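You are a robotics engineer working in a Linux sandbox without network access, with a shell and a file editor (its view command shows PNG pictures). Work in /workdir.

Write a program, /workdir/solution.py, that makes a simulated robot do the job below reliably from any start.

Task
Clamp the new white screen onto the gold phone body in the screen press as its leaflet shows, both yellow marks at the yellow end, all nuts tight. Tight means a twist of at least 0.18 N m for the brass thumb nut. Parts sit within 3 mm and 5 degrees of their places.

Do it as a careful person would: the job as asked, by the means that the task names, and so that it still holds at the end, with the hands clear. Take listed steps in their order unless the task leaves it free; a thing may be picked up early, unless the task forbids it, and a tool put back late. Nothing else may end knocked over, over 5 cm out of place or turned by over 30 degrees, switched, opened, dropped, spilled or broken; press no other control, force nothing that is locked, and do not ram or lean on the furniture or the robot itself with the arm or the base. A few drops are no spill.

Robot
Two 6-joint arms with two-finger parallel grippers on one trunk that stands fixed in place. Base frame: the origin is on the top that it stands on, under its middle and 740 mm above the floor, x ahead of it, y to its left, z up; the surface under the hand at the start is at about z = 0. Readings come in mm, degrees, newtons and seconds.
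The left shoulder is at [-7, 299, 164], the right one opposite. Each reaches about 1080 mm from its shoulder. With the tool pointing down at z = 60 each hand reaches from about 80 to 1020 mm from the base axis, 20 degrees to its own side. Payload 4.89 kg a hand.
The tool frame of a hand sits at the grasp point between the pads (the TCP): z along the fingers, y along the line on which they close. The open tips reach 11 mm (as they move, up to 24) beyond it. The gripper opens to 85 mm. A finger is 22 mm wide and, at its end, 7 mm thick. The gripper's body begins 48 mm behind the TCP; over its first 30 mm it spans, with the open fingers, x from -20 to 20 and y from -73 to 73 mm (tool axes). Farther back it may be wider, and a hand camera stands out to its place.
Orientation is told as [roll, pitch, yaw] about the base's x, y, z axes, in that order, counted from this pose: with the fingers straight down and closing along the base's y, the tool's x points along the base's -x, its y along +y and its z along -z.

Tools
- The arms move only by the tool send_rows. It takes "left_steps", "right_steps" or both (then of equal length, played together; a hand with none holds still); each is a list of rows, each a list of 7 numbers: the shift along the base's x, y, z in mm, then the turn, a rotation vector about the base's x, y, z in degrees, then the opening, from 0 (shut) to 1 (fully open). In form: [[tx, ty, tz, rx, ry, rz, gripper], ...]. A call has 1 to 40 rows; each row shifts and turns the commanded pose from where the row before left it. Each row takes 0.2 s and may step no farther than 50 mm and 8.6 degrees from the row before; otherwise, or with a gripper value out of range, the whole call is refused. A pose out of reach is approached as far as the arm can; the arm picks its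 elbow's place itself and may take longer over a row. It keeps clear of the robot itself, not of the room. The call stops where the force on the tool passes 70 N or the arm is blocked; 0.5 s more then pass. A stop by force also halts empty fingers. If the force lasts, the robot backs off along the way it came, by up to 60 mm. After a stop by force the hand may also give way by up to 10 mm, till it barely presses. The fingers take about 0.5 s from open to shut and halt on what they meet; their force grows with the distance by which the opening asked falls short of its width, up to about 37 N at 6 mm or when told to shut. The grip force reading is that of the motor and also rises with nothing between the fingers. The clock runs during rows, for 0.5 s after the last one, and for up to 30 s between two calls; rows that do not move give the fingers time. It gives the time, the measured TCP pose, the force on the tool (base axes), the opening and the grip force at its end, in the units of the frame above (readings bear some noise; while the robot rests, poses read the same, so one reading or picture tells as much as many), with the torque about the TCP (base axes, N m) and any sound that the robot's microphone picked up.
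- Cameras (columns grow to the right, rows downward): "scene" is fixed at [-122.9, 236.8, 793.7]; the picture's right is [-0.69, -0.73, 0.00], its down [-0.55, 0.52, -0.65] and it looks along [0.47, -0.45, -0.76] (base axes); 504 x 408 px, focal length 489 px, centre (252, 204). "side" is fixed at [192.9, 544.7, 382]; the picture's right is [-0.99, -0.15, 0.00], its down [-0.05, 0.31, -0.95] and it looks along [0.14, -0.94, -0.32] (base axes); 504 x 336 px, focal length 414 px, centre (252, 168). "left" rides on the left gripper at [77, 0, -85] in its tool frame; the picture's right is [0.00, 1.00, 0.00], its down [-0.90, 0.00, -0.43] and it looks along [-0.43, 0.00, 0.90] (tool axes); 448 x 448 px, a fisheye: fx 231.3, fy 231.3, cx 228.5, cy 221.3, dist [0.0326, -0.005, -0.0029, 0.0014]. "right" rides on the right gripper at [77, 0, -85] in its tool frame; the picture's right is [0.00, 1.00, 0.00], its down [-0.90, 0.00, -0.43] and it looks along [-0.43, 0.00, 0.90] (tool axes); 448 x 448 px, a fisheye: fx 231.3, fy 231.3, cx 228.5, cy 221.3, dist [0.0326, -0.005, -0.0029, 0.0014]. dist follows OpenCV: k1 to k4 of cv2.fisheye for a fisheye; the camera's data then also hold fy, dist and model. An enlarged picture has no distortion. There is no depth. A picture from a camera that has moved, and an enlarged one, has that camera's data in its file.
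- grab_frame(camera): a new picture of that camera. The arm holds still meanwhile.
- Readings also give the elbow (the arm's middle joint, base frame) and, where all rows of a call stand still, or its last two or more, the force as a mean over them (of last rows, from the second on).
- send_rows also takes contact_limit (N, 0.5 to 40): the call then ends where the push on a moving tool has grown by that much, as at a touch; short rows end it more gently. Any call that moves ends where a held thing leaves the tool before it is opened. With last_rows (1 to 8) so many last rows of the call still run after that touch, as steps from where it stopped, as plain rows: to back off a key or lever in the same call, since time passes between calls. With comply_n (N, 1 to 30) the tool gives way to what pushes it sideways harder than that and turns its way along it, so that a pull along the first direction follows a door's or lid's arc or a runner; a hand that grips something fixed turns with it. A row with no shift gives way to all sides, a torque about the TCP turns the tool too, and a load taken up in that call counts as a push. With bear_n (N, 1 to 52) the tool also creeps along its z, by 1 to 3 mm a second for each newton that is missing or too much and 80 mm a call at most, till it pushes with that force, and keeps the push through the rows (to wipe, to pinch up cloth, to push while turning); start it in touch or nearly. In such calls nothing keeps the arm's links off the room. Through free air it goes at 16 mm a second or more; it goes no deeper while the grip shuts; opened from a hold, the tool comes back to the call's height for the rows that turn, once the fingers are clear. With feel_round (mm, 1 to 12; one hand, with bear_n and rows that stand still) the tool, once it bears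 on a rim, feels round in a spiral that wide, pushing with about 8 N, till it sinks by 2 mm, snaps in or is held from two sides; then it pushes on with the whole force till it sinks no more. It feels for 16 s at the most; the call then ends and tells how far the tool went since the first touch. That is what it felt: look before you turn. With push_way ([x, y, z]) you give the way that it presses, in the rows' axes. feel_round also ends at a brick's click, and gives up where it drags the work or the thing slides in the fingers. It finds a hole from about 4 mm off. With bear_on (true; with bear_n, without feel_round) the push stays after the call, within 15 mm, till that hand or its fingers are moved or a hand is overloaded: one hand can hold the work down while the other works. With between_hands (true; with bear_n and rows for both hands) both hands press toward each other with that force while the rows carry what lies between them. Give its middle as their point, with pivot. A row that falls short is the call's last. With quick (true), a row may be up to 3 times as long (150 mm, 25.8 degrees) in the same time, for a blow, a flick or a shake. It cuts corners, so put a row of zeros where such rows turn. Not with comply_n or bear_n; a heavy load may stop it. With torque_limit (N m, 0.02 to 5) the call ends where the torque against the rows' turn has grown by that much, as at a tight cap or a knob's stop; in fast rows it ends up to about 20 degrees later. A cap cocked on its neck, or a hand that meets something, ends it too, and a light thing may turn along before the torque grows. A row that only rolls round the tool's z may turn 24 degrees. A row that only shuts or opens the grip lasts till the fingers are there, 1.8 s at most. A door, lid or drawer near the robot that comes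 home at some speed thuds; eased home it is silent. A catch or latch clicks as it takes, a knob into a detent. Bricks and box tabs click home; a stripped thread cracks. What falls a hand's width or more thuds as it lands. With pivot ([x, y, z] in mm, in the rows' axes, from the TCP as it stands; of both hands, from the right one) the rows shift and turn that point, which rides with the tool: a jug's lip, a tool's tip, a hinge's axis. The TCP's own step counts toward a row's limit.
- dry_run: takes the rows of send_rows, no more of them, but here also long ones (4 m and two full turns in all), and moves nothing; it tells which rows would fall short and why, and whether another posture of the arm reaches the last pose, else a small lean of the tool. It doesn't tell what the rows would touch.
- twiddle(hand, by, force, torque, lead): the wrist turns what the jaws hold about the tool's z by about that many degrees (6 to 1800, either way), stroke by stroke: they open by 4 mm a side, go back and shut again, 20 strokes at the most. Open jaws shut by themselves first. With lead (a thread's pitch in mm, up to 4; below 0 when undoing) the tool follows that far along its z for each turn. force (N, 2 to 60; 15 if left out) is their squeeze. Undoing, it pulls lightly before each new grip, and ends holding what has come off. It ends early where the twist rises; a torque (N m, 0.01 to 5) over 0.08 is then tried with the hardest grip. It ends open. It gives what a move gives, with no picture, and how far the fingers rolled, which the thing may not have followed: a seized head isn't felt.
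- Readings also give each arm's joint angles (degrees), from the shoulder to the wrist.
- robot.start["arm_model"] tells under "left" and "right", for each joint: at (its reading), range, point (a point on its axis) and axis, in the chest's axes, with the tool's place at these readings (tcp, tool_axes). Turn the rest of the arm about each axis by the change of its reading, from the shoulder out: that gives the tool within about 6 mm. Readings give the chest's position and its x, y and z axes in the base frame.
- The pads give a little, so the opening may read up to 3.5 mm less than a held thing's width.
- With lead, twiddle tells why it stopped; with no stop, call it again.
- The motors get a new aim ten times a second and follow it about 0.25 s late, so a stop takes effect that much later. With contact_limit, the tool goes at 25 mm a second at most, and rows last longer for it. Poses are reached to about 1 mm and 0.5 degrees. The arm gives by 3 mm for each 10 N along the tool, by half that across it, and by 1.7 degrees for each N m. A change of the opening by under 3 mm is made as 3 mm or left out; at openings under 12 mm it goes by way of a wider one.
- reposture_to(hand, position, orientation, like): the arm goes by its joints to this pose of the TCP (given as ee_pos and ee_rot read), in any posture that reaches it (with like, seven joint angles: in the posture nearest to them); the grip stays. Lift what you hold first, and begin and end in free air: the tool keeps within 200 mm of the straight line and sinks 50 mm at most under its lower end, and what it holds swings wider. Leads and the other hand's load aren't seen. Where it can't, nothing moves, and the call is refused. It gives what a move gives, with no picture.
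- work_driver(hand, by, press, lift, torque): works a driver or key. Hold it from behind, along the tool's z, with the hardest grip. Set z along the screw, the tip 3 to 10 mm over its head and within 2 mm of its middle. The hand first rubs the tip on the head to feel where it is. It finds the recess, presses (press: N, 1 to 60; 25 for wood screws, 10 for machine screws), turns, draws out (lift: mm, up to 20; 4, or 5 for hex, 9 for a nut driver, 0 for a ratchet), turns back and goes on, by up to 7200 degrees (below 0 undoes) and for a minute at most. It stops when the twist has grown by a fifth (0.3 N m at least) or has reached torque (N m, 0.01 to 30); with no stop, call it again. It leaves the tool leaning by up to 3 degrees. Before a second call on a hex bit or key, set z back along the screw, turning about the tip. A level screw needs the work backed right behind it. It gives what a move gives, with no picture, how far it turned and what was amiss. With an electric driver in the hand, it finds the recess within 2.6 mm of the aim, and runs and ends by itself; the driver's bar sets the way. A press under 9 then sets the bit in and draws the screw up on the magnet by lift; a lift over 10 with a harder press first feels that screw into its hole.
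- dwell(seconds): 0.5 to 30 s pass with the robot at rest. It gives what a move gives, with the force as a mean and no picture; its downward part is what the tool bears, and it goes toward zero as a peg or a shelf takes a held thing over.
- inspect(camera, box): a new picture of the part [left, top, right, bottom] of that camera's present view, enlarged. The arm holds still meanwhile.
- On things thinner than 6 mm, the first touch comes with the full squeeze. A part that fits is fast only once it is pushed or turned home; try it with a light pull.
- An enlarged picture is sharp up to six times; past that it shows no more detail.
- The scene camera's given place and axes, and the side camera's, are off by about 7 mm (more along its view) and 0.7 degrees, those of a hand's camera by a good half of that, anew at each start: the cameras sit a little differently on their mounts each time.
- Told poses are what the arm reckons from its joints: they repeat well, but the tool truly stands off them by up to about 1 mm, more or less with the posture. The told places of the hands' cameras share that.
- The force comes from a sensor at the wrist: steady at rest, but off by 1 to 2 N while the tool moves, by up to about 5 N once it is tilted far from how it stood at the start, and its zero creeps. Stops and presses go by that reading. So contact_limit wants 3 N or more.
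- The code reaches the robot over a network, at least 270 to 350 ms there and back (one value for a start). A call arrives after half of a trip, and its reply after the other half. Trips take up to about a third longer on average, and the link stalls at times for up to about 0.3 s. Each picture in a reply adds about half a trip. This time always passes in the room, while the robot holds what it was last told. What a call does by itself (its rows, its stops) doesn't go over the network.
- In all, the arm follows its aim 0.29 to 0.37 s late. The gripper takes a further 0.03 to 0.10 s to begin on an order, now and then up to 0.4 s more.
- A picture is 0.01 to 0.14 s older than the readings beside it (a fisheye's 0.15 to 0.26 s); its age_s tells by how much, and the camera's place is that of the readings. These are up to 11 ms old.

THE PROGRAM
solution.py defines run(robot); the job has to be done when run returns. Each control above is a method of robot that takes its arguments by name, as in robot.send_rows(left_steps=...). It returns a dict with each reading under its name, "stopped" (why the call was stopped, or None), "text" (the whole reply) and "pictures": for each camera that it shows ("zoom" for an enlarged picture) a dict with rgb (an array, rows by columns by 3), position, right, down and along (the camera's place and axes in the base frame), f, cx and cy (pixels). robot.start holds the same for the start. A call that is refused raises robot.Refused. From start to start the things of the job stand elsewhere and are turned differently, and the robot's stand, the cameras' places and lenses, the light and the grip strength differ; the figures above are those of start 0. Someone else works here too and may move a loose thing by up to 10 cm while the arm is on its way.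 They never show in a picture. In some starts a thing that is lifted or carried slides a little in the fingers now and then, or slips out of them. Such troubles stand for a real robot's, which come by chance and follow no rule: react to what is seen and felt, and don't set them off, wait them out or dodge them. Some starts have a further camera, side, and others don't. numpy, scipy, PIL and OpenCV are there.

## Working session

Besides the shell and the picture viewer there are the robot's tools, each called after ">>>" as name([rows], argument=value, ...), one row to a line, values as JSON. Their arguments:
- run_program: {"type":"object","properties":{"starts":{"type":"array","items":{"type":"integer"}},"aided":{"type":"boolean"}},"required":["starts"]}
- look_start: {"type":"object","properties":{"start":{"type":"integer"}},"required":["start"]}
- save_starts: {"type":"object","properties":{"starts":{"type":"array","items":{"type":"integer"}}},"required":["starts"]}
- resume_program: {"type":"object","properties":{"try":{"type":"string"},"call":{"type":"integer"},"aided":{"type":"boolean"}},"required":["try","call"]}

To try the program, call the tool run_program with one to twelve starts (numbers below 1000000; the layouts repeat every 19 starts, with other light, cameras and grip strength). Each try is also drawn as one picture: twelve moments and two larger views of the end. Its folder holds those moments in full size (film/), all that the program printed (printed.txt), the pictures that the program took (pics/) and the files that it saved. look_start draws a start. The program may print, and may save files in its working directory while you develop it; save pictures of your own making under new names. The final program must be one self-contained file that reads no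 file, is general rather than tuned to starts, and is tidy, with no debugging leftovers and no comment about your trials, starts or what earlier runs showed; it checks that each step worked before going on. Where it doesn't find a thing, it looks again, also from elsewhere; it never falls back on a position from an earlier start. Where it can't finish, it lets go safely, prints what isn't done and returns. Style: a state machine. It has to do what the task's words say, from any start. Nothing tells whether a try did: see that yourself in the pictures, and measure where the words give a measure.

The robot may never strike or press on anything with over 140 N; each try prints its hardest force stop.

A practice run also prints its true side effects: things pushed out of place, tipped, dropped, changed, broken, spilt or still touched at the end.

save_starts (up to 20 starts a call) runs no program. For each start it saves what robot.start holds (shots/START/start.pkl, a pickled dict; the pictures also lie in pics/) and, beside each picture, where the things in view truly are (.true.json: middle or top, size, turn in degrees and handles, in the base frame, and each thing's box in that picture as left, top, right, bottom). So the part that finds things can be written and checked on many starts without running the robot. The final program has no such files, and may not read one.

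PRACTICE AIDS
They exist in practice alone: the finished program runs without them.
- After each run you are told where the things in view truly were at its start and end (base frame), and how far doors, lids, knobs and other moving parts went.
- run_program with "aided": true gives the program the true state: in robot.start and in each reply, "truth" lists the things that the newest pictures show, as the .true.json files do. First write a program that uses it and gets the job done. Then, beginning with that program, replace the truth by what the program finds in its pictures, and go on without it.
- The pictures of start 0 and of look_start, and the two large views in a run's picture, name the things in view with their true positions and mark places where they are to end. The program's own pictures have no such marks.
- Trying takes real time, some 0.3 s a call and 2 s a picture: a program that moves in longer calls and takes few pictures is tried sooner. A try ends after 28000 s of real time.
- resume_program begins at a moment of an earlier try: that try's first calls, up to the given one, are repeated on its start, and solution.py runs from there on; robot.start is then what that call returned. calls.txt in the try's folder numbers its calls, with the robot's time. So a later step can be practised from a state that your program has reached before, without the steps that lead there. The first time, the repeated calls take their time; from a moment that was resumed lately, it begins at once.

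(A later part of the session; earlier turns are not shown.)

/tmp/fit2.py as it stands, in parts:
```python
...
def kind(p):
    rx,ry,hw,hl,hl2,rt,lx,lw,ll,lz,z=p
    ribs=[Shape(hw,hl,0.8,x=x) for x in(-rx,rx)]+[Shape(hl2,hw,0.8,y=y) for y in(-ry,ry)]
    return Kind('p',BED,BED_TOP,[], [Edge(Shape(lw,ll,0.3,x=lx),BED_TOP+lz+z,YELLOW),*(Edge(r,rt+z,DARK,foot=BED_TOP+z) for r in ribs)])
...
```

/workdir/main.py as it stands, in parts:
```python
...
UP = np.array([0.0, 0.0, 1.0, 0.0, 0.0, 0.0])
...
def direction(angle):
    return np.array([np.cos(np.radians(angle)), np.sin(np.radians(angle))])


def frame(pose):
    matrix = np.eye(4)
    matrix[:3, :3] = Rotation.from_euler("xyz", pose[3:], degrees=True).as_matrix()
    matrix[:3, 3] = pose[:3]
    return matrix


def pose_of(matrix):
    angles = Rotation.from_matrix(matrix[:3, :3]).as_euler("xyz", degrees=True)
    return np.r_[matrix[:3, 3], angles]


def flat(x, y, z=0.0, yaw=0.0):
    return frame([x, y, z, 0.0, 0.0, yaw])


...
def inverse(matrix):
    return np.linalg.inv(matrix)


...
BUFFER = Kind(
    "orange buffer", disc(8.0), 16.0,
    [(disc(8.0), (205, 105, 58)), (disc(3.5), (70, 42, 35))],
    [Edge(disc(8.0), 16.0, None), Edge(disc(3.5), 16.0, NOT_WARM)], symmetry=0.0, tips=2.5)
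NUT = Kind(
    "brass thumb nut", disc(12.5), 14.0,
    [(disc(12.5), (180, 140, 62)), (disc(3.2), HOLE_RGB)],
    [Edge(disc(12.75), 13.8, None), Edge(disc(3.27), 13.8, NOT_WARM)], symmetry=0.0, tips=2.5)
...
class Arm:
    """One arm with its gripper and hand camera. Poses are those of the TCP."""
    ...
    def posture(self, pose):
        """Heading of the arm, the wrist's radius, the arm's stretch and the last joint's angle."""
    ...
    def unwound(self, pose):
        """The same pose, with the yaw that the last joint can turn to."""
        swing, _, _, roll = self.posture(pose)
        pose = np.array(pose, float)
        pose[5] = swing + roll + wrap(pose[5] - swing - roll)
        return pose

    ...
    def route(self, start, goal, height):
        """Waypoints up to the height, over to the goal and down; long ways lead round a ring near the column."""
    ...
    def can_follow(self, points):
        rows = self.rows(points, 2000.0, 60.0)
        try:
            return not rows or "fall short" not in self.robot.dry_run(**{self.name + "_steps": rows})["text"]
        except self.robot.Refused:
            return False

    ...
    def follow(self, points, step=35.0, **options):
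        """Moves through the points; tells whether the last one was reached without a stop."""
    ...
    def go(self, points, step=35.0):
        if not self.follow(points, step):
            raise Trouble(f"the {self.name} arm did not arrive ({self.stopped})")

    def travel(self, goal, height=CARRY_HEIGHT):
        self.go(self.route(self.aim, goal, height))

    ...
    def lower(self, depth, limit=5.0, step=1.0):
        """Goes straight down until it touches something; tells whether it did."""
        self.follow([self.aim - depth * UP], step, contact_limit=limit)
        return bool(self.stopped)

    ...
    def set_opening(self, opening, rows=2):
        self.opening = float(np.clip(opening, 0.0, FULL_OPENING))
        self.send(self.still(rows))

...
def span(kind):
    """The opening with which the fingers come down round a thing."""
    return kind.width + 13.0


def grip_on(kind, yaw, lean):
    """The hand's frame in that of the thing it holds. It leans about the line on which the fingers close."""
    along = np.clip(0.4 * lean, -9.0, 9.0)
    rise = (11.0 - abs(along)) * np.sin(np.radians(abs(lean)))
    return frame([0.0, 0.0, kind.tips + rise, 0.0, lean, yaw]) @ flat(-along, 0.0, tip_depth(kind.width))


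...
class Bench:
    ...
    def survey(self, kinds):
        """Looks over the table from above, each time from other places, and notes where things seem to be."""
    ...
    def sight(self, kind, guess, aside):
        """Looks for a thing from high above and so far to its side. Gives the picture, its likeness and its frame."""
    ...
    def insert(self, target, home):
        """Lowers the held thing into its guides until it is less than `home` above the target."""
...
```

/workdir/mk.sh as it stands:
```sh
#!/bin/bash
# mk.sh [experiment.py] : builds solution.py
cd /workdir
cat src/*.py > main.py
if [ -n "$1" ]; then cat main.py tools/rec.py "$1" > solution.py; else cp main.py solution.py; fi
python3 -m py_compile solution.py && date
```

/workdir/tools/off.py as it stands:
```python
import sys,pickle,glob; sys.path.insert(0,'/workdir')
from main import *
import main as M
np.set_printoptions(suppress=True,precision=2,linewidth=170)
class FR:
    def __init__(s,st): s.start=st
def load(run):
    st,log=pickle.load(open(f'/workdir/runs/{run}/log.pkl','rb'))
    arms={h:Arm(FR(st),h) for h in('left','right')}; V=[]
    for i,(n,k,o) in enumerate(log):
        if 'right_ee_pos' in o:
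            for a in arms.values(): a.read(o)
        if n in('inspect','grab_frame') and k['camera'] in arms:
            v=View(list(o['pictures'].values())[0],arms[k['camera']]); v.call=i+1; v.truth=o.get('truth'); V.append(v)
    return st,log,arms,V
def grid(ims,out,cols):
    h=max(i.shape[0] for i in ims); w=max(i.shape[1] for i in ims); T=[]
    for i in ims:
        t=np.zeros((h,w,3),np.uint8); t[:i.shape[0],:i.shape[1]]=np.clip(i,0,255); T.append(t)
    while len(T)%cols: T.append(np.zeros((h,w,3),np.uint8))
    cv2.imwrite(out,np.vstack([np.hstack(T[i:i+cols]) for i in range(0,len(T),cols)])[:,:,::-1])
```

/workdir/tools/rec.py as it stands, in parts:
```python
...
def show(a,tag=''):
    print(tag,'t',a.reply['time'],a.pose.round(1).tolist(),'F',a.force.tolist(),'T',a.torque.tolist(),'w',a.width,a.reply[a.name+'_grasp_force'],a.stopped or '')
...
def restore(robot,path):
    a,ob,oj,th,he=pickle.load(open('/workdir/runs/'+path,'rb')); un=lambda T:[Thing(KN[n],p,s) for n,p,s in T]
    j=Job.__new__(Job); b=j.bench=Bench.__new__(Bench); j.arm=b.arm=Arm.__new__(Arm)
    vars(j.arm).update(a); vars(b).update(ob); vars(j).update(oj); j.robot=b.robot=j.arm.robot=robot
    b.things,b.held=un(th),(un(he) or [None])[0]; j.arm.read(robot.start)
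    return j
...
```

```bash
cd /workdir && for s in 4 5 8; do echo "#### $s"; cut -c1-170 runs/019_start$s/notes.txt | grep -v "^  look" | tail -n 22 | head -12; done; echo "### 6"; grep -n "" runs/019_start6/notes.txt | cut -c1-150 | sed -n '/start_nut/,$p' | head -90
```

```text
#### 4
== put_buffer call 345 t 613.9
examine orange buffer 0.71 [165.87, -400.17, 0.96, 0.0, 0.0, -15.0] 1.0 1.0
put_buffer: the right arm did not arrive (stopped in row 9 (right hand): the arm was blocked (arm near the robot's body); the commanded pose is now the measured one)
== put_buffer call 363 t 631.6
examine orange buffer 0.71 [166.02, -400.48, 0.96, 0.0, 0.0, -15.0] 1.0 1.0
put_buffer: the right arm did not arrive (stopped in row 9 (right hand): the arm was blocked (arm near the robot's body); the commanded pose is now the measured one)
== put_buffer call 386 t 663.4
examine orange buffer 0.71 [164.73, -400.79, -3.3, 0.0, 0.0, -15.0] 1.0 1.0
put_buffer: the right arm did not arrive (stopped in row 9 (right hand): the arm was blocked (arm near the robot's body); the commanded pose is now the measured one)
== put_buffer call 415 t 697.6
examine orange buffer 0.71 [165.92, -400.48, 0.87, 0.0, 0.0, -15.0] 1.0 1.0
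put_buffer: the right arm did not arrive (stopped in row 9 (right hand): the arm was blocked (arm near the robot's body); the commanded pose is now the measured one)
#### 5
seen body:0.92 buffer:0.91 press:0.89 plate:0.89 buffer:0.89 screen:0.89 nut:0.89 nut:0.88 nut:0.87 nut:0.85 buffer:0.84 buffer:0.82 screen:0.72 nut:0.71 nut:0.70 nut:0.7
press 0.85 7 [306.13, 9.76, 0.0, 0.0, 0.0, -0.11] 1.0 [-0.35, -1.09, 4.32, 0.45, 0.09, 0.25]
== lay_body call 28 t 65.7
examine gold phone body 0.92 [157.33, -81.82, 1.79, -0.01, -0.84, -82.72] 1.0 1.0
lay_body: the gold phone body is no longer where it was
== lay_body call 38 t 85.4
examine: nothing gold phone body 0.71 [157.33, -81.82, 1.79, -0.01, -0.84, -82.72]
examine: nothing gold phone body 0.63 [567.52, -755.28, 0.0, 0.0, 0.0, 165.0]
examine gold phone body 0.62 [207.6, -203.3, 50.64, -20.94, -1.05, -3.72] 0.35 0.4
examine: nothing gold phone body 0.6 [129.39, -1024.29, 0.0, 0.0, 0.0, 115.0]
lay_body: the right arm did not arrive (stopped in row 22 (right hand): the arm was blocked; the commanded pose is now the measured one)
== lay_body call 57 t 140.7
#### 8
seen body:0.92 nut:0.91 nut:0.90 plate:0.90 press:0.89 buffer:0.88 buffer:0.88 buffer:0.87 nut:0.87 buffer:0.85 nut:0.84 screen:0.77 screen:0.76 screen:0.75 nut:0.73 nut:
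press 0.9 7 [306.12, -139.09, 0.0, 0.0, 0.0, 0.3] 1.0 [3.86, 4.15, 5.58, 0.08, -0.16, -0.28]
== lay_body call 28 t 63.4
examine gold phone body 0.92 [203.23, -274.99, 0.42, 0.71, -0.05, 169.4] 1.0 1.0
  take gold phone body [205.2, -274.8, 25.6, 0.0, 30.1, -10.8] [-0.44, 0.28, -0.03, 0.0, -0.1, 0.17] w 58.0 18.0 [-0.8, 0.2, 2.3]
  lowered [-0.06, -0.31, 0.8, -0.21, 0.18, -0.16] [0.9, 0.4, -0.8]
== lay_screen call 56 t 117.0
lay_screen: the right arm did not arrive (stopped in row 18 (right hand): the arm was blocked (hand on something outside); the commanded pose is now the measured one)
== lay_screen call 60 t 124.8
lay_screen: the right arm did not arrive (stopped in row 17 (right hand): the arm was blocked (hand on something outside); the commanded pose is now the measured one)
== lay_screen call 67 t 141.8
lay_screen: the right arm did not arrive (stopped in row 17 (right hand): the arm was blocked (hand on something outside); the commanded pose is now the measured one)
### 6
137:== start_nut call 450 t 842.6
138:examine brass thumb nut 0.87 [250.67, -531.61, 0.17, 0.0, 0.0, -65.0] 1.0 1.0
139:  look brass thumb nut [0.06, 0.01, -0.0, 0.08, -0.0, -0.0] 0.94
140:  take brass thumb nut [250.7, -532.0, 28.3, 0.0, 8.1, -50.1] [0.08, 0.21, -0.44, 0.0, -0.1, 0.1] w 25.2 29.6 [0.5, -0.4, 0.0]
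141:start_nut: the right arm did not arrive (stopped in row 5 (right hand): the held thing left the tool; the commanded pose is now the measured one)
142:== start_nut call 469 t 874.4
143:examine brass thumb nut 0.87 [323.26, -551.77, 2.29, 0.0, 0.0, -15.0] 1.0 1.0
144:  look brass thumb nut [0.43, -0.29, -2.19, -0.08, -0.05, 0.0] 0.95
145:  take brass thumb nut [323.3, -551.9, 26.3, 0.1, -0.1, -59.9] [0.29, -0.23, 0.2, -0.1, 0.1, -0.1] w 25.2 29.6 [-0.5, -0.3, -0.2]
146:  look brass thumb nut [-0.17, -0.18, -0.06, -0.34, 0.2, -0.0] 1.0
147:  lowered [0.12, -0.21, 6.44, -0.01, 0.01, 0.09] [0.1, -2.2, 0.2]
148:  twiddle [405.6, -194.5, 80.3, 0.9, -0.1, 15.1] 360.0 [-0.4, -0.4, -0.8] None
149:== run_nut_down call 496 t 946.5
150:  twiddle [406.0, -194.2, 76.6, -0.6, 0.4, -134.9] 1050.0 [-0.1, -0.4, -0.7] None
151:  look brass thumb nut [0.46, 0.26, 1.0, 0.69, -0.1, 0.0] 0.94
152:  slid [-0.26, -0.27, -0.49]
153:  twiddle [405.8, -194.6, 73.8, 1.1, -0.5, 32.8] 721.0 [0.1, 0.3, -0.8] the twist at the wrist rose to the torque asked for
154:  look brass thumb nut [0.2, -0.33, 1.18, 0.01, -0.01, 0.0] 0.98
155:  slid [0.03, 0.02, -0.04]
156:== start_nut call 502 t 1083.7
157:examine brass thumb nut 0.86 [329.06, -606.23, 0.8, 0.0, 0.0, -15.0] 1.0 1.0
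158:  look brass thumb nut [-0.01, -0.26, -0.37, -0.1, 0.01, 0.0] 0.95
159:  take brass thumb nut [329.0, -606.7, 26.6, 0.0, -0.1, -59.9] [-0.01, 0.24, 0.23, 0.0, 0.1, -0.1] w 24.8 36.2 [0.2, -0.3, -0.6]
160:  look brass thumb nut [0.26, -0.43, -4.0, -0.48, -0.53, 0.0] 1.0
161:  lowered [0.28, -0.07, 6.32, 0.06, 0.03, 0.09] [0.8, -1.0, -0.9]
162:  twiddle [306.3, -286.3, 82.9, 0.5, 1.0, 0.4] 360.0 [0.5, 0.0, -0.4] None
163:== run_nut_down call 520 t 1145.6
164:  twiddle [306.1, -286.1, 79.5, -0.8, 0.0, -149.7] 1050.0 [-0.1, -0.4, -0.1] None
165:  look brass thumb nut [1.2, 0.85, -0.8, 0.53, -1.5, 0.0] 0.82
166:  slid [-0.94, -0.56, -1.47]
167:  twiddle [306.4, -286.4, 76.4, 0.7, 0.5, 8.2] 741.0 [0.3, -0.6, -0.6] the twist at the wrist rose to the torque asked for
168:  look brass thumb nut [0.29, -0.26, -1.69, 0.01, -0.17, 0.0] 1.0
169:  slid [-0.19, -0.04, 0.27]
170:== start_nut call 526 t 1280.9
171:examine brass thumb nut 0.81 [370.87, -688.3, 2.77, 0.0, 0.0, -65.0] 1.0 1.0
172:  look brass thumb nut [0.25, 0.26, -2.88, -0.06, -0.01, -0.0] 0.96
173:  take brass thumb nut [371.3, -688.6, 26.2, 0.1, 0.2, -65.2] [-0.08, 0.19, 0.09, -0.1, -0.2, 0.2] w 24.8 31.5 [0.3, -0.3, -0.7]
174:  look brass thumb nut [0.22, 0.06, 0.4, 0.77, -0.17, 0.0] 1.0
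175:  lowered [-0.27, -0.21, 6.29, -0.08, 0.02, 0.1] [1.0, -1.8, -1.0]
176:  twiddle [405.9, -285.7, 79.2, -0.9, 0.8, 0.1] 360.0 [0.4, -0.3, -1.3] None
177:== run_nut_down call 553 t 1357.0
178:  twiddle [406.0, -286.1, 75.5, -0.6, -1.0, -149.8] 1050.0 [-0.2, 0.0, -1.1] None
179:  look brass thumb nut [0.4, 0.22, 2.02, 0.34, -0.44, 0.0] 0.93
180:  slid [-0.27, -0.16, -0.4]
181:  twiddle [406.2, -286.0, 73.2, 0.1, 0.9, 9.9] 721.0 [0.0, 0.6, -0.7] the twist at the wrist rose to the torque asked for
182:  look brass thumb nut [0.0, -0.26, 1.79, -0.02, -0.1, 0.0] 0.96
183:  slid [0.07, 0.01, -0.1]
184:== start_nut call 559 t 1495.0
185:examine: nothing brass thumb nut 0.71 [637.0, -301.55, 0.0, 0.0, 0.0, 25.0]
186:examine: nothing brass thumb nut 0.6 [638.05, -435.12, 0.0, 0.0, 0.0, 25.0]
187:start_nut: the right arm did not arrive (stopped in row 6 (right hand): the arm was blocked; the commanded pose is now the measured one)
188:== start_nut call 566 t 1507.3
189:examine: nothing brass thumb nut 0.54 [369.04, -14.39, 0.0, 0.0, 0.0, 25.0]
190:examine: nothing brass thumb nut 0.53 [332.79, -14.74, 0.0, 0.0, 0.0, 25.0]
191:examine: nothing brass thumb nut 0.48 [369.6, 55.38, 0.0, 0.0, 0.0, 25.0]
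192:examine: nothing brass thumb nut 0.48 [334.07, 52.57, 0.0, 0.0, 0.0, 58.0]
193:start_nut: the right arm did not arrive (stopped in row 16 (right hand): the arm was blocked; the commanded pose is now the measured one)
194:== start_nut call 577 t 1525.3
195:examine: nothing brass thumb nut 0.48 [634.43, -339.43, 0.0, 0.0, 0.0, -15.0]
196:examine: nothing brass thumb nut 0.46 [580.65, -464.78, 0.0, 0.0, 0.0, -15.0]
197:examine: nothing brass thumb nut 0.45 [86.47, -998.52, 0.0, 0.0, 0.0, -65.0]
198:examine brass thumb nut 0.89 [295.21, -505.61, -1.65, 0.0, 0.0, -20.0] 1.0 1.0
199:  look brass thumb nut [0.1, -0.22, -2.22, -0.09, -0.02, -0.0] 0.75
200:  take brass thumb nut [294.5, -505.9, 25.3, -0.1, 7.6, -50.1] [0.84, -0.04, -1.47, 0.1, 0.4, 0.1] w 23.7 36.4 [-0.7, -1.9, 5.7]
201:  look brass thumb nut [0.1, -0.84, -1.31, -0.0, 0.15, -0.0] 0.63
202:  staged [-0.2, 0.49, -3.07, -0.04, 0.07, -0.02]
203:  look brass thumb nut [-0.08, 0.61, -3.73, -0.06, -0.0, -0.0] 0.7
204:  take brass thumb nut [389.9, -361.6, 23.8, 0.0, 0.2, -19.7] [-0.18, 0.37, -1.13, 0.0, -0.2, -0.3] w 23.7 36.3 [-1.3, 0.4, 5.3]
205:  look brass thumb nut [-0.38, -0.32, 0.36, -0.17, 0.61, 0.0] 0.62
206:  lowered [0.09, -0.08, -2.97, 0.2, 0.21, 0.1] [0.3, 0.1, -0.9]
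207:  twiddle [305.8, -194.1, 72.1, 0.9, -0.1, 15.7] 360.0 [-0.2, -0.2, -0.6] None
208:== run_nut_down call 633 t 1656.8
209:  twiddle [306.3, -194.4, 72.5, -0.7, 0.7, -134.7] 1050.0 [0.0, 0.2, -0.7] None
210:  look brass thumb nut [0.81, 0.36, -0.35, 0.82, -0.7, 0.0] 0.7
211:  slid [-0.39, -0.4, -0.76]
212:  twiddle [305.9, -194.7, 71.2, -0.3, 1.4, -135.2] 1080.0 [-0.3, 0.1, -0.5] None
213:  look brass thumb nut [1.15, 0.76, 1.16, 1.36, -0.58, 0.0] 0.75
214:  slid [-0.7, -0.72, -1.4]
215:  twiddle [306.0, -194.9, 70.9, -0.2, 1.4, -135.4] 900.0 [0.2, 0.0, -0.4] None
216:  look brass thumb nut [1.47, 0.33, 0.9, 0.68, -0.8, 0.0] 0.75
217:  slid [-0.69, -0.72, -1.4]
218:  twiddle [306.4, -194.3, 70.5, -0.2, 1.2, -135.6] 900.0 [0.0, -0.4, 0.0] None
219:  look brass thumb nut [1.01, 0.39, 0.74, 0.67, -0.25, -0.0] 0.7
220:  slid [-0.57, -0.59, -1.13]
221:  twiddle [306.0, -194.8, 70.4, -0.2, 1.0, -135.6] 900.0 [0.5, -0.6, -0.1] None
222:  look brass thumb nut [1.81, 1.04, 1.98, 0.21, -1.73, 0.0] 0.8
223:  slid [-1.17, -1.2, -2.3]
224:  twiddle [306.3, -194.3, 70.1, 0.3, 0.6, -135.4] 1080.0 [0.4, -0.4, -0.4] None
225:  look brass thumb nut [0.95, 1.16, 2.13, 1.14, -0.9, 0.0] 0.77
226:  slid [-0.79, -0.82, -1.51]
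```

```bash
cd /workdir && for s in 4 5 8; do python3 - <<E
import pickle
st,log=pickle.load(open('runs/019_start$s/log.pkl','rb'))
print($s, st['arm_model']['right']['point'][0], st['chest position'])
n=0
for i,(nm,k,o) in enumerate(log):
    if o.get('stopped') and 'blocked' in o['stopped']:
        n+=1
        if n<4: print(i+1,len(k['right_steps']),o['right_ee_pos'],o['right_ee_rot'],o['right_joint angles'],o['right_elbow'],o['right_ft_force'],o['stopped'][:90]); print('   dry:',[l[2]['text'][:300] for l in log[i-2:i] if l[0]=='dry_run'])
E
done
```

```text
4 [60.0, -420.0, 0.0] [0.1, -0.0, 164.1]
228 10 [177.9, -396.0, 113.1] [0.2, 44.9, 15.1] [-13.9, -20.2, 0.0, 143.0, 81.8, 109.9, -21.5] [-81.0, -378.0, 563.2] [0.0, -0.6, 0.2] stopped in row 9 (right hand): the arm was blocked (arm near the robot's body); the comman
   dry: ["right hand would fall short: row 2, 3, 4 (row 2: the arm would meet the robot's body; short by 31.0 mm and 4.0 degrees; another posture of the arm reaches the last pose)", 'every row is in reach']
268 10 [177.0, -395.9, 107.1] [0.3, 45.2, 15.2] [-14.0, -19.2, 0.0, 143.6, 82.9, 109.9, -21.4] [-74.0, -378.8, 564.9] [-0.4, -1.5, 0.0] stopped in row 9 (right hand): the arm was blocked (arm near the robot's body); the comman
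   dry: ["right hand would fall short: row 2, 3, 4 (row 2: the arm would meet the robot's body; short by 30.0 mm and 4.0 degrees; another posture of the arm reaches the last pose)", 'every row is in reach']
308 10 [178.0, -397.1, 112.3] [0.2, 45.1, 15.1] [-14.2, -19.8, 0.0, 143.0, 81.9, 110.0, -21.5] [-78.1, -378.2, 564.0] [0.6, -1.2, 0.4] stopped in row 9 (right hand): the arm was blocked (arm near the robot's body); the comman
   dry: ["right hand would fall short: row 2, 3, 4 (row 2: the arm would meet the robot's body; short by 30.0 mm and 4.0 degrees; another posture of the arm reaches the last pose)", 'every row is in reach']
5 [60.0, -420.0, 0.0] [0.1, 0.2, 164.0]
55 25 [551.1, -605.8, 309.8] [-0.2, 19.8, -20.7] [-33.4, 14.4, 0.0, 76.3, 71.4, 94.4, -12.0] [151.9, -472.1, 575.9] [0.3, -1.1, -0.7] stopped in row 22 (right hand): the arm was blocked; the commanded pose is now the measure
   dry: []
64 27 [584.5, -337.9, 310.0] [0.1, 15.1, 24.2] [-2.6, 11.9, 0.0, 79.9, 78.2, 96.6, -26.0] [148.0, -416.9, 579.8] [0.4, -1.7, -0.8] stopped in row 23 (right hand): the arm was blocked (hand on something outside); the comma
   dry: []
73 27 [584.2, -337.8, 310.3] [0.0, 15.2, 24.3] [-2.5, 11.9, 0.0, 79.9, 78.2, 96.8, -26.1] [147.8, -417.0, 580.1] [0.2, -0.4, -0.8] stopped in row 23 (right hand): the arm was blocked; the commanded pose is now the measure
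   dry: []
8 [60.0, -420.0, 0.0] [0.2, -0.1, 164.0]
58 18 [566.6, -290.7, 311.4] [-0.2, 18.2, 14.8] [1.5, 13.1, 0.0, 77.8, 73.2, 94.4, -12.6] [156.1, -409.9, 577.9] [1.2, 0.8, 0.8] stopped in row 18 (right hand): the arm was blocked (hand on something outside); the comma
   dry: []
65 17 [551.0, -288.1, 310.6] [0.4, 18.5, 8.5] [0.8, 11.2, 0.0, 80.2, 72.9, 92.1, -7.3] [142.0, -412.0, 580.9] [0.7, 0.4, 1.0] stopped in row 17 (right hand): the arm was blocked (hand on something outside); the comma
   dry: []
72 17 [564.9, -289.2, 311.4] [0.3, 18.0, 8.5] [0.7, 12.8, 0.0, 78.2, 73.0, 92.1, -7.5] [154.0, -411.8, 579.2] [0.3, 0.6, 0.6] stopped in row 17 (right hand): the arm was blocked (hand on something outside); the comma
   dry: []
```

```bash
cd /workdir && cat > /tmp/a.py <<'E'
import sys; sys.path.insert(0,'/workdir/tools')
from off import *
st,log,arms,V=load('019_start6')
vs=[v for v in V if 584<=v.call<=640]
print([v.call for v in vs])
grid([cv2.resize(v.rgb,(336,336)) for v in vs[:8]]+[cv2.resize(v.rgb,(336,336)) for v in V if 528<=v.call<=556][:4],'pics/m.png',4)
for i,(n,k,o) in enumerate(log):
    if 455<=i+1<=470 or i+1 in(586,600,632):
        print(i+1,n,o.get('right_ee_pos'),o.get('right_width'),(o.get('stopped') or '')[:60],o.get('sound'),[(t['centre'],t['tilt'],t['size']) for t in o.get('truth',[]) if 'nut' in t['name'] and t['centre'][0]<310])
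print([l for l in log[464][2]['text'].split('\n') if not l.startswith(('left','truth'))])
E
python3 /tmp/a.py | cut -c1-420
```

```text
[585, 587, 589, 591, 593, 595, 597, 600, 612, 619, 630, 635, 637, 639]
455 inspect None None  None [([251.0, -532.0, 7.0], 0, [25.0, 25.0, 14.0])]
456 dry_run None None  None [([251.0, -532.0, 7.0], 0, [25.0, 25.0, 14.0])]
457 send_rows [250.7, -532.6, 63.1] 38.4  None [([251.0, -532.0, 7.0], 0, [25.0, 25.0, 14.0])]
458 inspect None None  None [([251.0, -532.0, 7.0], 0, [25.0, 25.0, 14.0])]
459 send_rows [250.8, -533.3, 63.2] 38.4  None [([251.0, -532.0, 7.0], 0, [25.0, 25.0, 14.0])]
460 send_rows [250.6, -533.0, 28.5] 38.4  None [([251.0, -532.0, 7.0], 0, [25.0, 25.0, 14.0])]
461 send_rows [250.8, -532.9, 27.4] 38.4  None [([251.0, -532.0, 7.0], 0, [25.0, 25.0, 14.0])]
462 send_rows [250.7, -532.0, 27.3] 38.4  None [([251.0, -532.0, 7.0], 0, [25.0, 25.0, 14.0])]
463 send_rows [250.7, -532.0, 28.3] 38.4  None [([251.0, -532.0, 7.0], 0, [25.0, 25.0, 14.0])]
464 send_rows [250.7, -532.0, 28.3] 38.4  None [([251.0, -532.0, 7.0], 0, [25.0, 25.0, 14.0])]
465 send_rows [250.7, -532.0, 28.3] 25.2  None [([251.0, -532.0, 7.0], 1, [25.0, 25.0, 14.0])]
466 send_rows [250.7, -532.1, 62.9] 25.2  None [([251.0, -532.0, 42.0], 1, [25.0, 25.0, 14.0])]
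467 send_rows [300.6, -494.9, 115.2] 16.4 stopped in row 5 (right hand): the held thing left the tool; None [([296.0, -506.0, 7.0], 180, [25.0, 25.0, 14.0])]
468 send_rows [300.7, -494.9, 115.1] 26.5  None [([296.0, -506.0, 7.0], 180, [25.0, 25.0, 14.0])]
469 send_rows [300.7, -494.9, 115.1] 26.5  None [([296.0, -506.0, 7.0], 180, [25.0, 25.0, 14.0])]
470 send_rows [312.5, -596.0, 310.3] 85.3  None [([296.0, -506.0, 7.0], 180, [25.0, 25.0, 14.0])]
586 send_rows [549.3, -597.3, 330.4] 85.3  None [([296.0, -506.0, 7.0], 180, [25.0, 25.0, 14.0]), ([306.0, -286.0, 55.0], 0, [25.0, 25.0, 14.0])]
600 inspect None None  None [([296.0, -506.0, 7.0], 180, [25.0, 25.0, 14.0]), ([306.0, -286.0, 55.0], 0, [25.0, 25.0, 14.0])]
632 send_rows [306.1, -194.1, 72.6] 23.7  None [([306.0, -194.0, 56.0], 180, [25.0, 25.0, 14.0]), ([306.0, -286.0, 55.0], 0, [25.0, 25.0, 14.0])]
['time: 867.8', 'right_ee_pos: [250.7, -532.0, 28.3]', 'right_ee_rot: [0.0, 8.1, -50.1]', 'right_ft_force: [0.5, -0.4, 0.0]', 'right_mean force: [0.36, -0.5, -0.09]', 'right_wrist_torque: [0.05, 0.08, 0.02]', 'right_width: 25.2', 'right_grasp_force: 29.6', 'right_joint angles: [-64.9, -22.6, 0.0, 157.1, 126.6, 92.0, -14.7]', 'right_elbow: [-2.8, -269.0, 556.0]', "right joints allow a turn about the tool's z of: [190.
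```

View /workdir/pics/m.png

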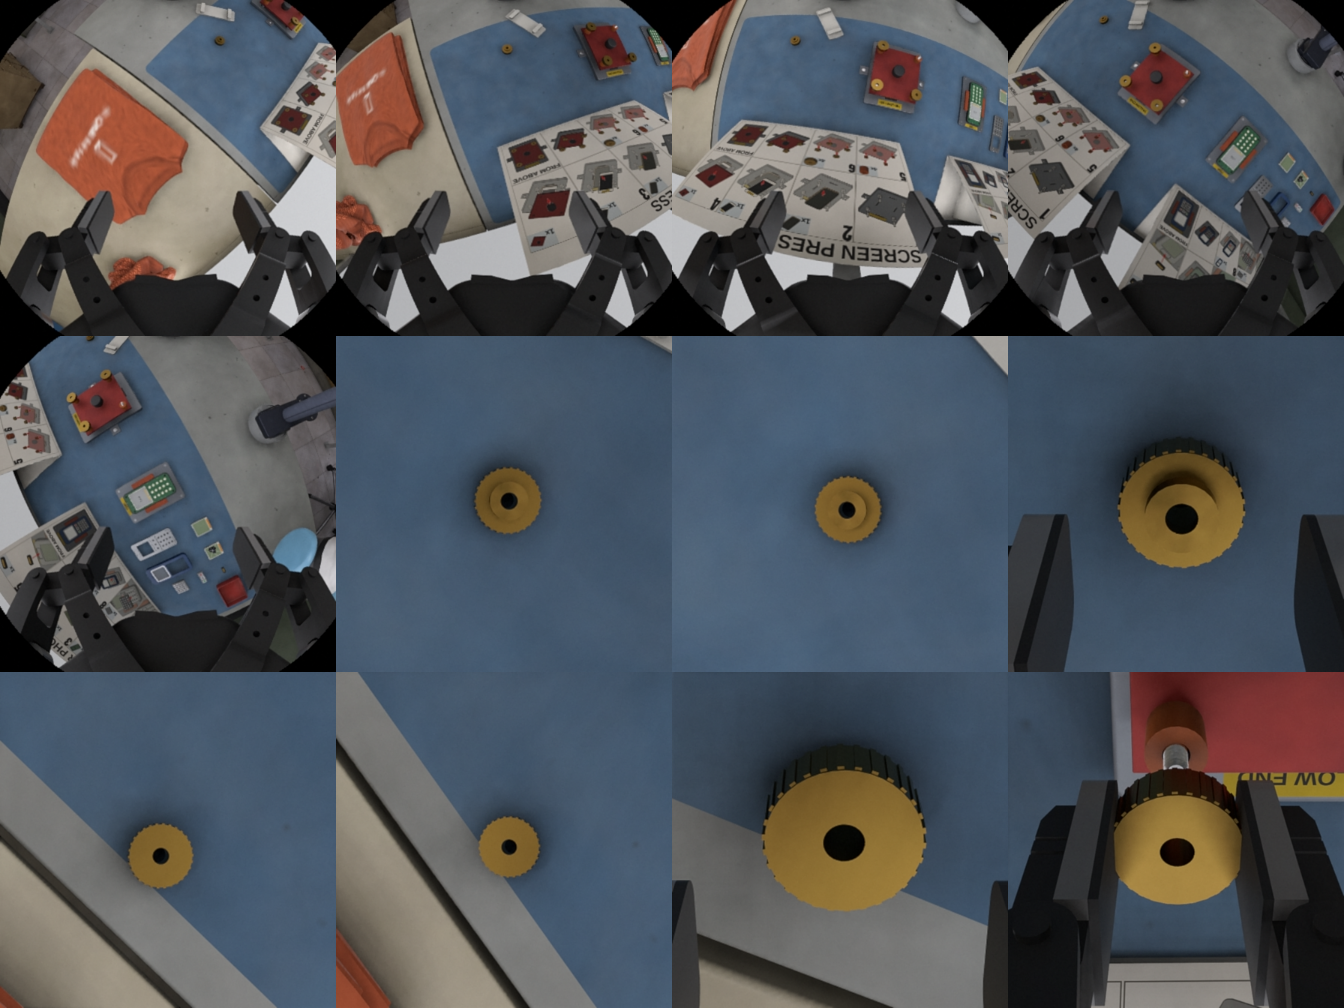

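```bash
cd /workdir && cat > /tmp/e.py <<'E'
def exp(robot):
    a=Arm(robot,'right'); a.opening=29.0
    H=-80.0
    for r in (104.,125.):
      for lean,dy in ((38,0),(45,0),(51,0),(58,0),(65,0),(45,-30),(45,30),(58,-30),(58,30),(58,-55),(58,55)):
        place=flat(*(a.base+r*direction(H)),0,H)
        g=pose_of(place@grip_on(BUFFER,dy,lean)); ax=frame(g)[:3,2]
        out=g.copy(); out[:2]+=90*direction(H); out[2]=110
        if not a.follow(a.route(a.aim,out,115)): print('  out?',a.stopped)
        res=[]
        hov=g+35*UP; mid=hov.copy(); mid[:2]+=90*direction(H)
        hi=g.copy(); hi[2]=115
        for nm,pts in (('hov',[mid,hov]),('grip',[g]),('hov',[hov]),('hi',[hi])):
            dry=a.can_follow(pts); ok=a.follow(pts,15)
            res.append(f"{nm}:{int(dry)}{int(ok)}"+('' if ok else str((a.pose-a.unwound(pts[-1]))[:3].round(0).tolist())))
            if not ok: break
        print(r,lean,dy,*res,a.reply['right_joint angles'][3],np.round(a.posture(g)[1]))
        a.follow([np.r_[out[:2],a.aim[2:]]+5*UP,out])
E
./mk.sh /tmp/e.py
```

```text
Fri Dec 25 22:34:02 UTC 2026
```

>>> run_program(starts=[4], aided=true)

```text
start 4: the program ran to its end; ended at 208 s after 108 calls; force stops 11, the hardest at 119 N; side effects: staff pile was pushed out of place; staff pile is still touched; picture: runs/021_start4/film.png
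truly, at the start (base frame, mm): gold phone body middle [275.0, -165.0, 4.0], turned -101.0 degrees; new white screen middle [236.0, -282.0, 15.0], turned -78.0 degrees; red pressure plate middle [451.0, -220.0, 17.0], turned 0.0 degrees; orange buffer middle [562.0, -446.0, 8.0], turned 157.0 degrees; orange buffer middle [358.0, -239.0, 8.0], turned -28.0 degrees; orange buffer middle [165.0, -400.0, 8.0], turned 152.0 degrees; orange buffer middle [431.0, -445.0, 8.0], turned 159.0 degrees; brass thumb nut middle [367.0, -379.0, 7.0], turned 81.0 degrees; brass thumb nut middle [303.0, -364.0, 7.0], turned 122.0 degrees; brass thumb nut middle [436.0, -344.0, 7.0], turned 68.0 degrees; brass thumb nut middle [479.0, -478.0, 7.0], turned -76.0 degrees; screen press leaflet middle [619.0, -195.0, 133.0], turned -90.0 degrees; folded orange t-shirt middle [270.0, -712.0, 29.0], turned -89.0 degrees; folded orange t-shirt middle [277.0, -709.0, 9.0], turned -91.0 degrees; rear housing middle [356.0, 220.0, 14.0], turned -90.0 degrees; screen rest middle [236.0, -282.0, 7.0], turned -78.0 degrees
truly, at the end (base frame, mm): gold phone body middle [275.0, -165.0, 4.0], turned -101.0 degrees; new white screen middle [236.0, -282.0, 15.0], turned -78.0 degrees; red pressure plate middle [451.0, -220.0, 17.0], turned 0.0 degrees; orange buffer middle [562.0, -446.0, 8.0], turned 157.0 degrees; orange buffer middle [358.0, -239.0, 8.0], turned -28.0 degrees; orange buffer middle [165.0, -400.0, 8.0], turned 152.0 degrees; orange buffer middle [431.0, -445.0, 8.0], turned 159.0 degrees; brass thumb nut middle [367.0, -379.0, 7.0], turned 81.0 degrees; brass thumb nut middle [303.0, -364.0, 7.0], turned 122.0 degrees; brass thumb nut middle [436.0, -344.0, 7.0], turned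 68.0 degrees; brass thumb nut middle [479.0, -478.0, 7.0], turned -76.0 degrees; folded orange t-shirt middle [248.0, -675.0, 29.0], turned -97.0 degrees; folded orange t-shirt middle [248.0, -661.0, 9.0], turned -103.0 degrees; screen press leaflet middle [619.0, -195.0, 133.0], turned -90.0 degrees; screen rest middle [236.0, -282.0, 7.0], turned -78.0 degrees; rear housing middle [356.0, 220.0, 14.0], turned -90.0 degrees
104.0 38 0 hov:00[3.0, -16.0, 1.0] 149.6 261.0
104.0 45 0 hov:00[3.0, -15.0, 1.0] 146.3 286.0
104.0 51 0 hov:00[2.0, -12.0, 1.0] 143.9 305.0
104.0 58 0 hov:00[3.0, -11.0, 1.0] 141.1 325.0
104.0 65 0 hov:00[2.0, -9.0, 1.0] 138.5 341.0
104.0 45 -30 hov:00[3.0, -16.0, 1.0] 147.1 277.0
104.0 45 30 hov:00[5.0, -23.0, 0.0] 147.7 277.0
104.0 58 -30 hov:00[0.0, -15.0, 1.0] 141.7 315.0
104.0 58 30 hov:00[4.0, -19.0, 1.0] 142.1 315.0
104.0 58 -55 hov:00[1.0, -21.0, 1.0] 144.4 293.0
104.0 58 55 hov:00[5.0, -23.0, 1.0] 146.6 293.0
125.0 38 0 hov:11 grip:10[3.0, -1.0, 34.0] 148.2 282.0
125.0 45 0 hov:11 grip:10[2.0, -2.0, 35.0] 144.3 307.0
125.0 51 0 hov:11 grip:10[2.0, -2.0, 34.0] 141.7 326.0
125.0 58 0 hov:10[10.0, -57.0, 1.0] 130.8 346.0
125.0 65 0 hov:11 grip:10[1.0, -1.0, 34.0] 135.3 362.0
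125.0 45 -30 hov:11 grip:10[1.0, -4.0, 35.0] 145.8 297.0
125.0 45 30 hov:11 grip:10[2.0, -3.0, 35.0] 147.1 297.0
125.0 58 -30 hov:11 grip:10[0.0, -3.0, 34.0] 139.5 335.0
125.0 58 30 hov:11 grip:10[-1.0, 3.0, 34.0] 141.6 335.0
125.0 58 -55 hov:11 grip:10[-1.0, -2.0, 35.0] 143.6 310.0
125.0 58 55 hov:11 grip:10[-1.0, -2.0, 34.0] 146.0 310.0
```

```bash
cd /workdir && cat > /tmp/e.py <<'E'
import re
def exp(robot):
    a=Arm(robot,'right')
    for op,H,lean,dy in ((29,10,45,0),(29,10,35,0),(29,10,58,0),(29,10,45,-25),(29,10,45,25),(70,10,45,0),(29,60,45,0),(29,-30,45,0)):
        a.opening=op; out=[]
        for z in (20,28,36,45,60,80,100,115,140):
            lo,hi=90.,154.
            for _ in range(5):
                r=(lo+hi)/2
                p=np.r_[a.base+r*direction(H),z,0,lean,H+dy]; q=p.copy(); q[:2]+=100*direction(H)
                if a.can_follow([np.r_[q[:2],200,q[3:]],q,p]): hi=r
                else: lo=r
            out.append(f'{z}:{hi:.0f}')
        print(op,H,lean,dy,*out)
E
./mk.sh /tmp/e.py
```

```text
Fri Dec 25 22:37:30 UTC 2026
```

>>> run_program(starts=[4])

```text
start 4: the program ran to its end; ended at 117 s after 360 calls; force stops 0; side effects: none; picture: runs/022_start4/film.png
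truly, at the start (base frame, mm): gold phone body middle [275.0, -165.0, 4.0], turned -101.0 degrees; new white screen middle [236.0, -282.0, 15.0], turned -78.0 degrees; red pressure plate middle [451.0, -220.0, 17.0], turned 0.0 degrees; orange buffer middle [562.0, -446.0, 8.0], turned 157.0 degrees; orange buffer middle [358.0, -239.0, 8.0], turned -28.0 degrees; orange buffer middle [165.0, -400.0, 8.0], turned 152.0 degrees; orange buffer middle [431.0, -445.0, 8.0], turned 159.0 degrees; brass thumb nut middle [367.0, -379.0, 7.0], turned 81.0 degrees; brass thumb nut middle [303.0, -364.0, 7.0], turned 122.0 degrees; brass thumb nut middle [436.0, -344.0, 7.0], turned 68.0 degrees; brass thumb nut middle [479.0, -478.0, 7.0], turned -76.0 degrees; screen press leaflet middle [619.0, -195.0, 133.0], turned -90.0 degrees; folded orange t-shirt middle [270.0, -712.0, 29.0], turned -89.0 degrees; folded orange t-shirt middle [277.0, -709.0, 9.0], turned -91.0 degrees; rear housing middle [356.0, 220.0, 14.0], turned -90.0 degrees; screen rest middle [236.0, -282.0, 7.0], turned -78.0 degrees
truly, at the end (base frame, mm): gold phone body middle [275.0, -165.0, 4.0], turned -101.0 degrees; new white screen middle [236.0, -282.0, 15.0], turned -78.0 degrees; red pressure plate middle [451.0, -220.0, 17.0], turned 0.0 degrees; orange buffer middle [562.0, -446.0, 8.0], turned 157.0 degrees; orange buffer middle [358.0, -239.0, 8.0], turned -28.0 degrees; orange buffer middle [165.0, -400.0, 8.0], turned 152.0 degrees; orange buffer middle [431.0, -445.0, 8.0], turned 159.0 degrees; brass thumb nut middle [367.0, -379.0, 7.0], turned 81.0 degrees; brass thumb nut middle [303.0, -364.0, 7.0], turned 122.0 degrees; brass thumb nut middle [436.0, -344.0, 7.0], turned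 68.0 degrees; brass thumb nut middle [479.0, -478.0, 7.0], turned -76.0 degrees; screen press leaflet middle [619.0, -195.0, 133.0], turned -90.0 degrees; folded orange t-shirt middle [270.0, -712.0, 29.0], turned -89.0 degrees; folded orange t-shirt middle [277.0, -709.0, 9.0], turned -91.0 degrees; rear housing middle [356.0, 220.0, 14.0], turned -90.0 degrees; screen rest middle [236.0, -282.0, 7.0], turned -78.0 degrees
29 10 45 0 20:96 28:104 36:108 45:108 60:108 80:106 100:114 115:116 140:122
29 10 35 0 20:108 28:110 36:110 45:112 60:114 80:122 100:128 115:130 140:132
29 10 58 0 20:94 28:106 36:108 45:108 60:108 80:100 100:98 115:102 140:112
29 10 45 -25 20:116 28:124 36:130 45:130 60:130 80:122 100:124 115:134 140:144
29 10 45 25 20:110 28:118 36:122 45:122 60:122 80:116 100:108 115:110 140:112
70 10 45 0 20:96 28:104 36:108 45:108 60:108 80:106 100:114 115:116 140:122
29 60 45 0 20:92 28:98 36:102 45:102 60:102 80:108 100:116 115:118 140:124
29 -30 45 0 20:96 28:104 36:110 45:110 60:110 80:108 100:116 115:118 140:124
```

```bash
cd /workdir && cat > /tmp/e.py <<'E'
def exp(robot):
    j=restore(robot,'017_start1/cp_150.pkl'); a=j.arm; b=j.bench
    def tr(p): print('    ',[(t['centre'],t['yaw'],t['tilt']) for t in robot.truth if np.hypot(*(np.array(t['centre'][:2])-p[:2,3]))<40])
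    def tumble(kind,place,yaw,cz,cz2):
        g=pose_of(flat(*place[:3,3],yaw)@grip_on(kind,0,55))
        a.opening=span(kind); a.travel(g+35*UP); print('low',a.lower(35,7,4)); a.set_opening(max(kind.width-9,12.5),3); show(a,'grip')
        a.go([a.aim+25*UP],12)
        c=flat(*place[:2,3],cz+25,yaw); rel=inverse(c)@frame(a.aim)
        pts=[pose_of(flat(*place[:2,3],cz2+15,yaw)@frame([0,0,0,0,-k,0])@rel) for k in (15,30,45,60,75,90)]
        print('dry',a.can_follow(pts)); a.go(pts); a.lower(20,4,1); show(a,'down'); print(a.pose-pts[-1]+15*UP); tr(place)
        a.set_opening(a.width+10,3); tr(place); a.go([a.aim+45*UP],12); tr(place)
    def pics(kind,place):
        for aside in (-45,45): b.sight(kind,place,aside)
        tr(place)
    pb=flat(324,-206); tumble(BUFFER,pb,39-90,8,8); pics(BUFFER,pb)
    pn=flat(379,-452); tumble(NUT,pn,-6+90,7,12.5); pics(NUT,pn)
    b.survey([NUT])
E
./mk.sh /tmp/e.py
```

```text
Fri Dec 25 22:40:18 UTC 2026
```

>>> resume_program(try="017_start1", call=150, aided=true)

```text
start 1: the program ran to its end; ended at 394 s after 36 calls; force stops 0; side effects: none; picture: runs/023_start1/film.png
truly, at the start (base frame, mm): gold phone body middle [200.0, -84.0, 4.0], turned -109.0 degrees; new white screen middle [259.0, -292.0, 15.0], turned -89.0 degrees; red pressure plate middle [436.0, -238.0, 17.0], turned -6.0 degrees; orange buffer middle [324.0, -206.0, 8.0], turned 16.0 degrees; orange buffer middle [397.0, -343.0, 8.0], turned 137.0 degrees; orange buffer middle [154.0, -311.0, 8.0], turned 162.0 degrees; orange buffer middle [425.0, -129.0, 8.0], turned -67.0 degrees; brass thumb nut middle [319.0, -371.0, 7.0], turned 108.0 degrees; brass thumb nut middle [247.0, -448.0, 7.0], turned 4.0 degrees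; brass thumb nut middle [461.0, -389.0, 7.0], turned 13.0 degrees; brass thumb nut middle [379.0, -452.0, 7.0], turned -102.0 degrees; screen press leaflet middle [619.0, -195.0, 133.0], turned -90.0 degrees; folded orange t-shirt middle [270.0, -712.0, 29.0], turned -89.0 degrees; folded orange t-shirt middle [277.0, -709.0, 9.0], turned -91.0 degrees; rear housing middle [356.0, 220.0, 14.0], turned -90.0 degrees; screen rest middle [259.0, -292.0, 7.0], turned -89.0 degrees
truly, at the end (base frame, mm): gold phone body middle [357.0, -40.0, 18.0], turned -90.0 degrees; new white screen middle [356.0, -40.0, 22.0], turned -90.0 degrees; red pressure plate middle [356.0, -40.0, 40.0], turned 90.0 degrees; orange buffer middle [324.0, -207.0, 7.0], turned 39.0 degrees; orange buffer middle [397.0, -343.0, 8.0], turned 137.0 degrees; orange buffer middle [154.0, -311.0, 8.0], turned 162.0 degrees; orange buffer middle [425.0, -129.0, 8.0], turned -67.0 degrees; brass thumb nut middle [319.0, -371.0, 7.0], turned 108.0 degrees; brass thumb nut middle [247.0, -448.0, 7.0], turned 4.0 degrees; brass thumb nut middle [461.0, -389.0, 7.0], turned 13.0 degrees; brass thumb nut middle [382.0, -452.0, 12.0], turned 174.0 degrees; rear housing middle [356.0, 220.0, 14.0], turned -90.0 degrees; bar phone leaflet middle [620.0, 365.0, 133.0], turned -90.0 degrees; steel inner frame middle [416.0, 345.0, 4.0], turned -90.0 degrees; number keypad middle [416.0, 505.0, 3.0], turned -90.0 degrees; call key strip middle [346.0, 505.0, 3.0], turned -90.0 degrees
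low False
grip t 322.0 [333.7, -217.7, 25.2, 0.1, 55.1, -50.9] F [0.1, 0.8, -5.7] T [0.48, 0.37, 0.11] w 14.8 15.7 
dry True
down t 331.4 [313.2, -193.0, 26.2, -0.1, -34.9, -51.1] F [-0.5, -0.9, 2.8] T [0.27, 0.07, 0.06] w 14.8 15.7 stopped in row 14 (right hand): the force on the tool changed by as much as was asked; the commanded pose now lies on the row's line, as far along as the tool got
[ 0.14465079 -0.51551813  3.53870846 -0.1         0.1        -0.1       ]
     [([324.0, -207.0, 10.0], 39.0, 90)]
     [([324.0, -207.0, 7.0], 39.0, 90)]
     [([324.0, -207.0, 7.0], 39.0, 90)]
     [([324.0, -207.0, 7.0], 39.0, 90)]
low False
grip t 353.1 [379.9, -437.2, 25.0, 0.5, 54.9, 84.4] F [-0.2, -1.5, 2.7] T [0.39, -0.06, -0.06] w 25.2 23.3 
dry True
down t 363.2 [376.7, -469.4, 26.6, -0.1, -35.0, 84.2] F [-0.3, 0.7, -3.5] T [0.17, -0.06, 0.0] w 25.2 23.0 stopped in row 18 (right hand): the force on the tool changed by as much as was asked; the commanded pose now lies on the row's line, as far along as the tool got
[-3.95580320e-01  7.19342910e-01 -3.15545931e-01 -1.00000000e-01
 -2.84217094e-14  2.00000000e-01]
     [([379.0, -451.0, 13.0], 174.0, 90)]
     [([382.0, -452.0, 12.0], 174.0, 90)]
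     [([382.0, -452.0, 12.0], 174.0, 90)]
     [([382.0, -452.0, 12.0], 174.0, 90)]
```

```bash
cd /workdir && cat > /tmp/a.py <<'E'
import sys; sys.path.insert(0,'/workdir/tools')
from off import *
st,log=pickle.load(open('runs/023_start1/log.pkl','rb'))
ims=[]
for n,k,o in log:
    for p in o.get('pictures',{}).values():
        if n=='inspect': 
            im=p['rgb']; h=im.shape[0]; ims.append(cv2.resize(im[h//4:3*h//4,h//4:3*h//4],(336,336),interpolation=cv2.INTER_CUBIC))
        elif n=='grab_frame': ims.append(cv2.resize(p['rgb'][60:360,70:370],(336,336),interpolation=cv2.INTER_CUBIC))
grid(ims[:8],'pics/m.png',4)
E
python3 /tmp/a.py
```

```text
(no output)
```

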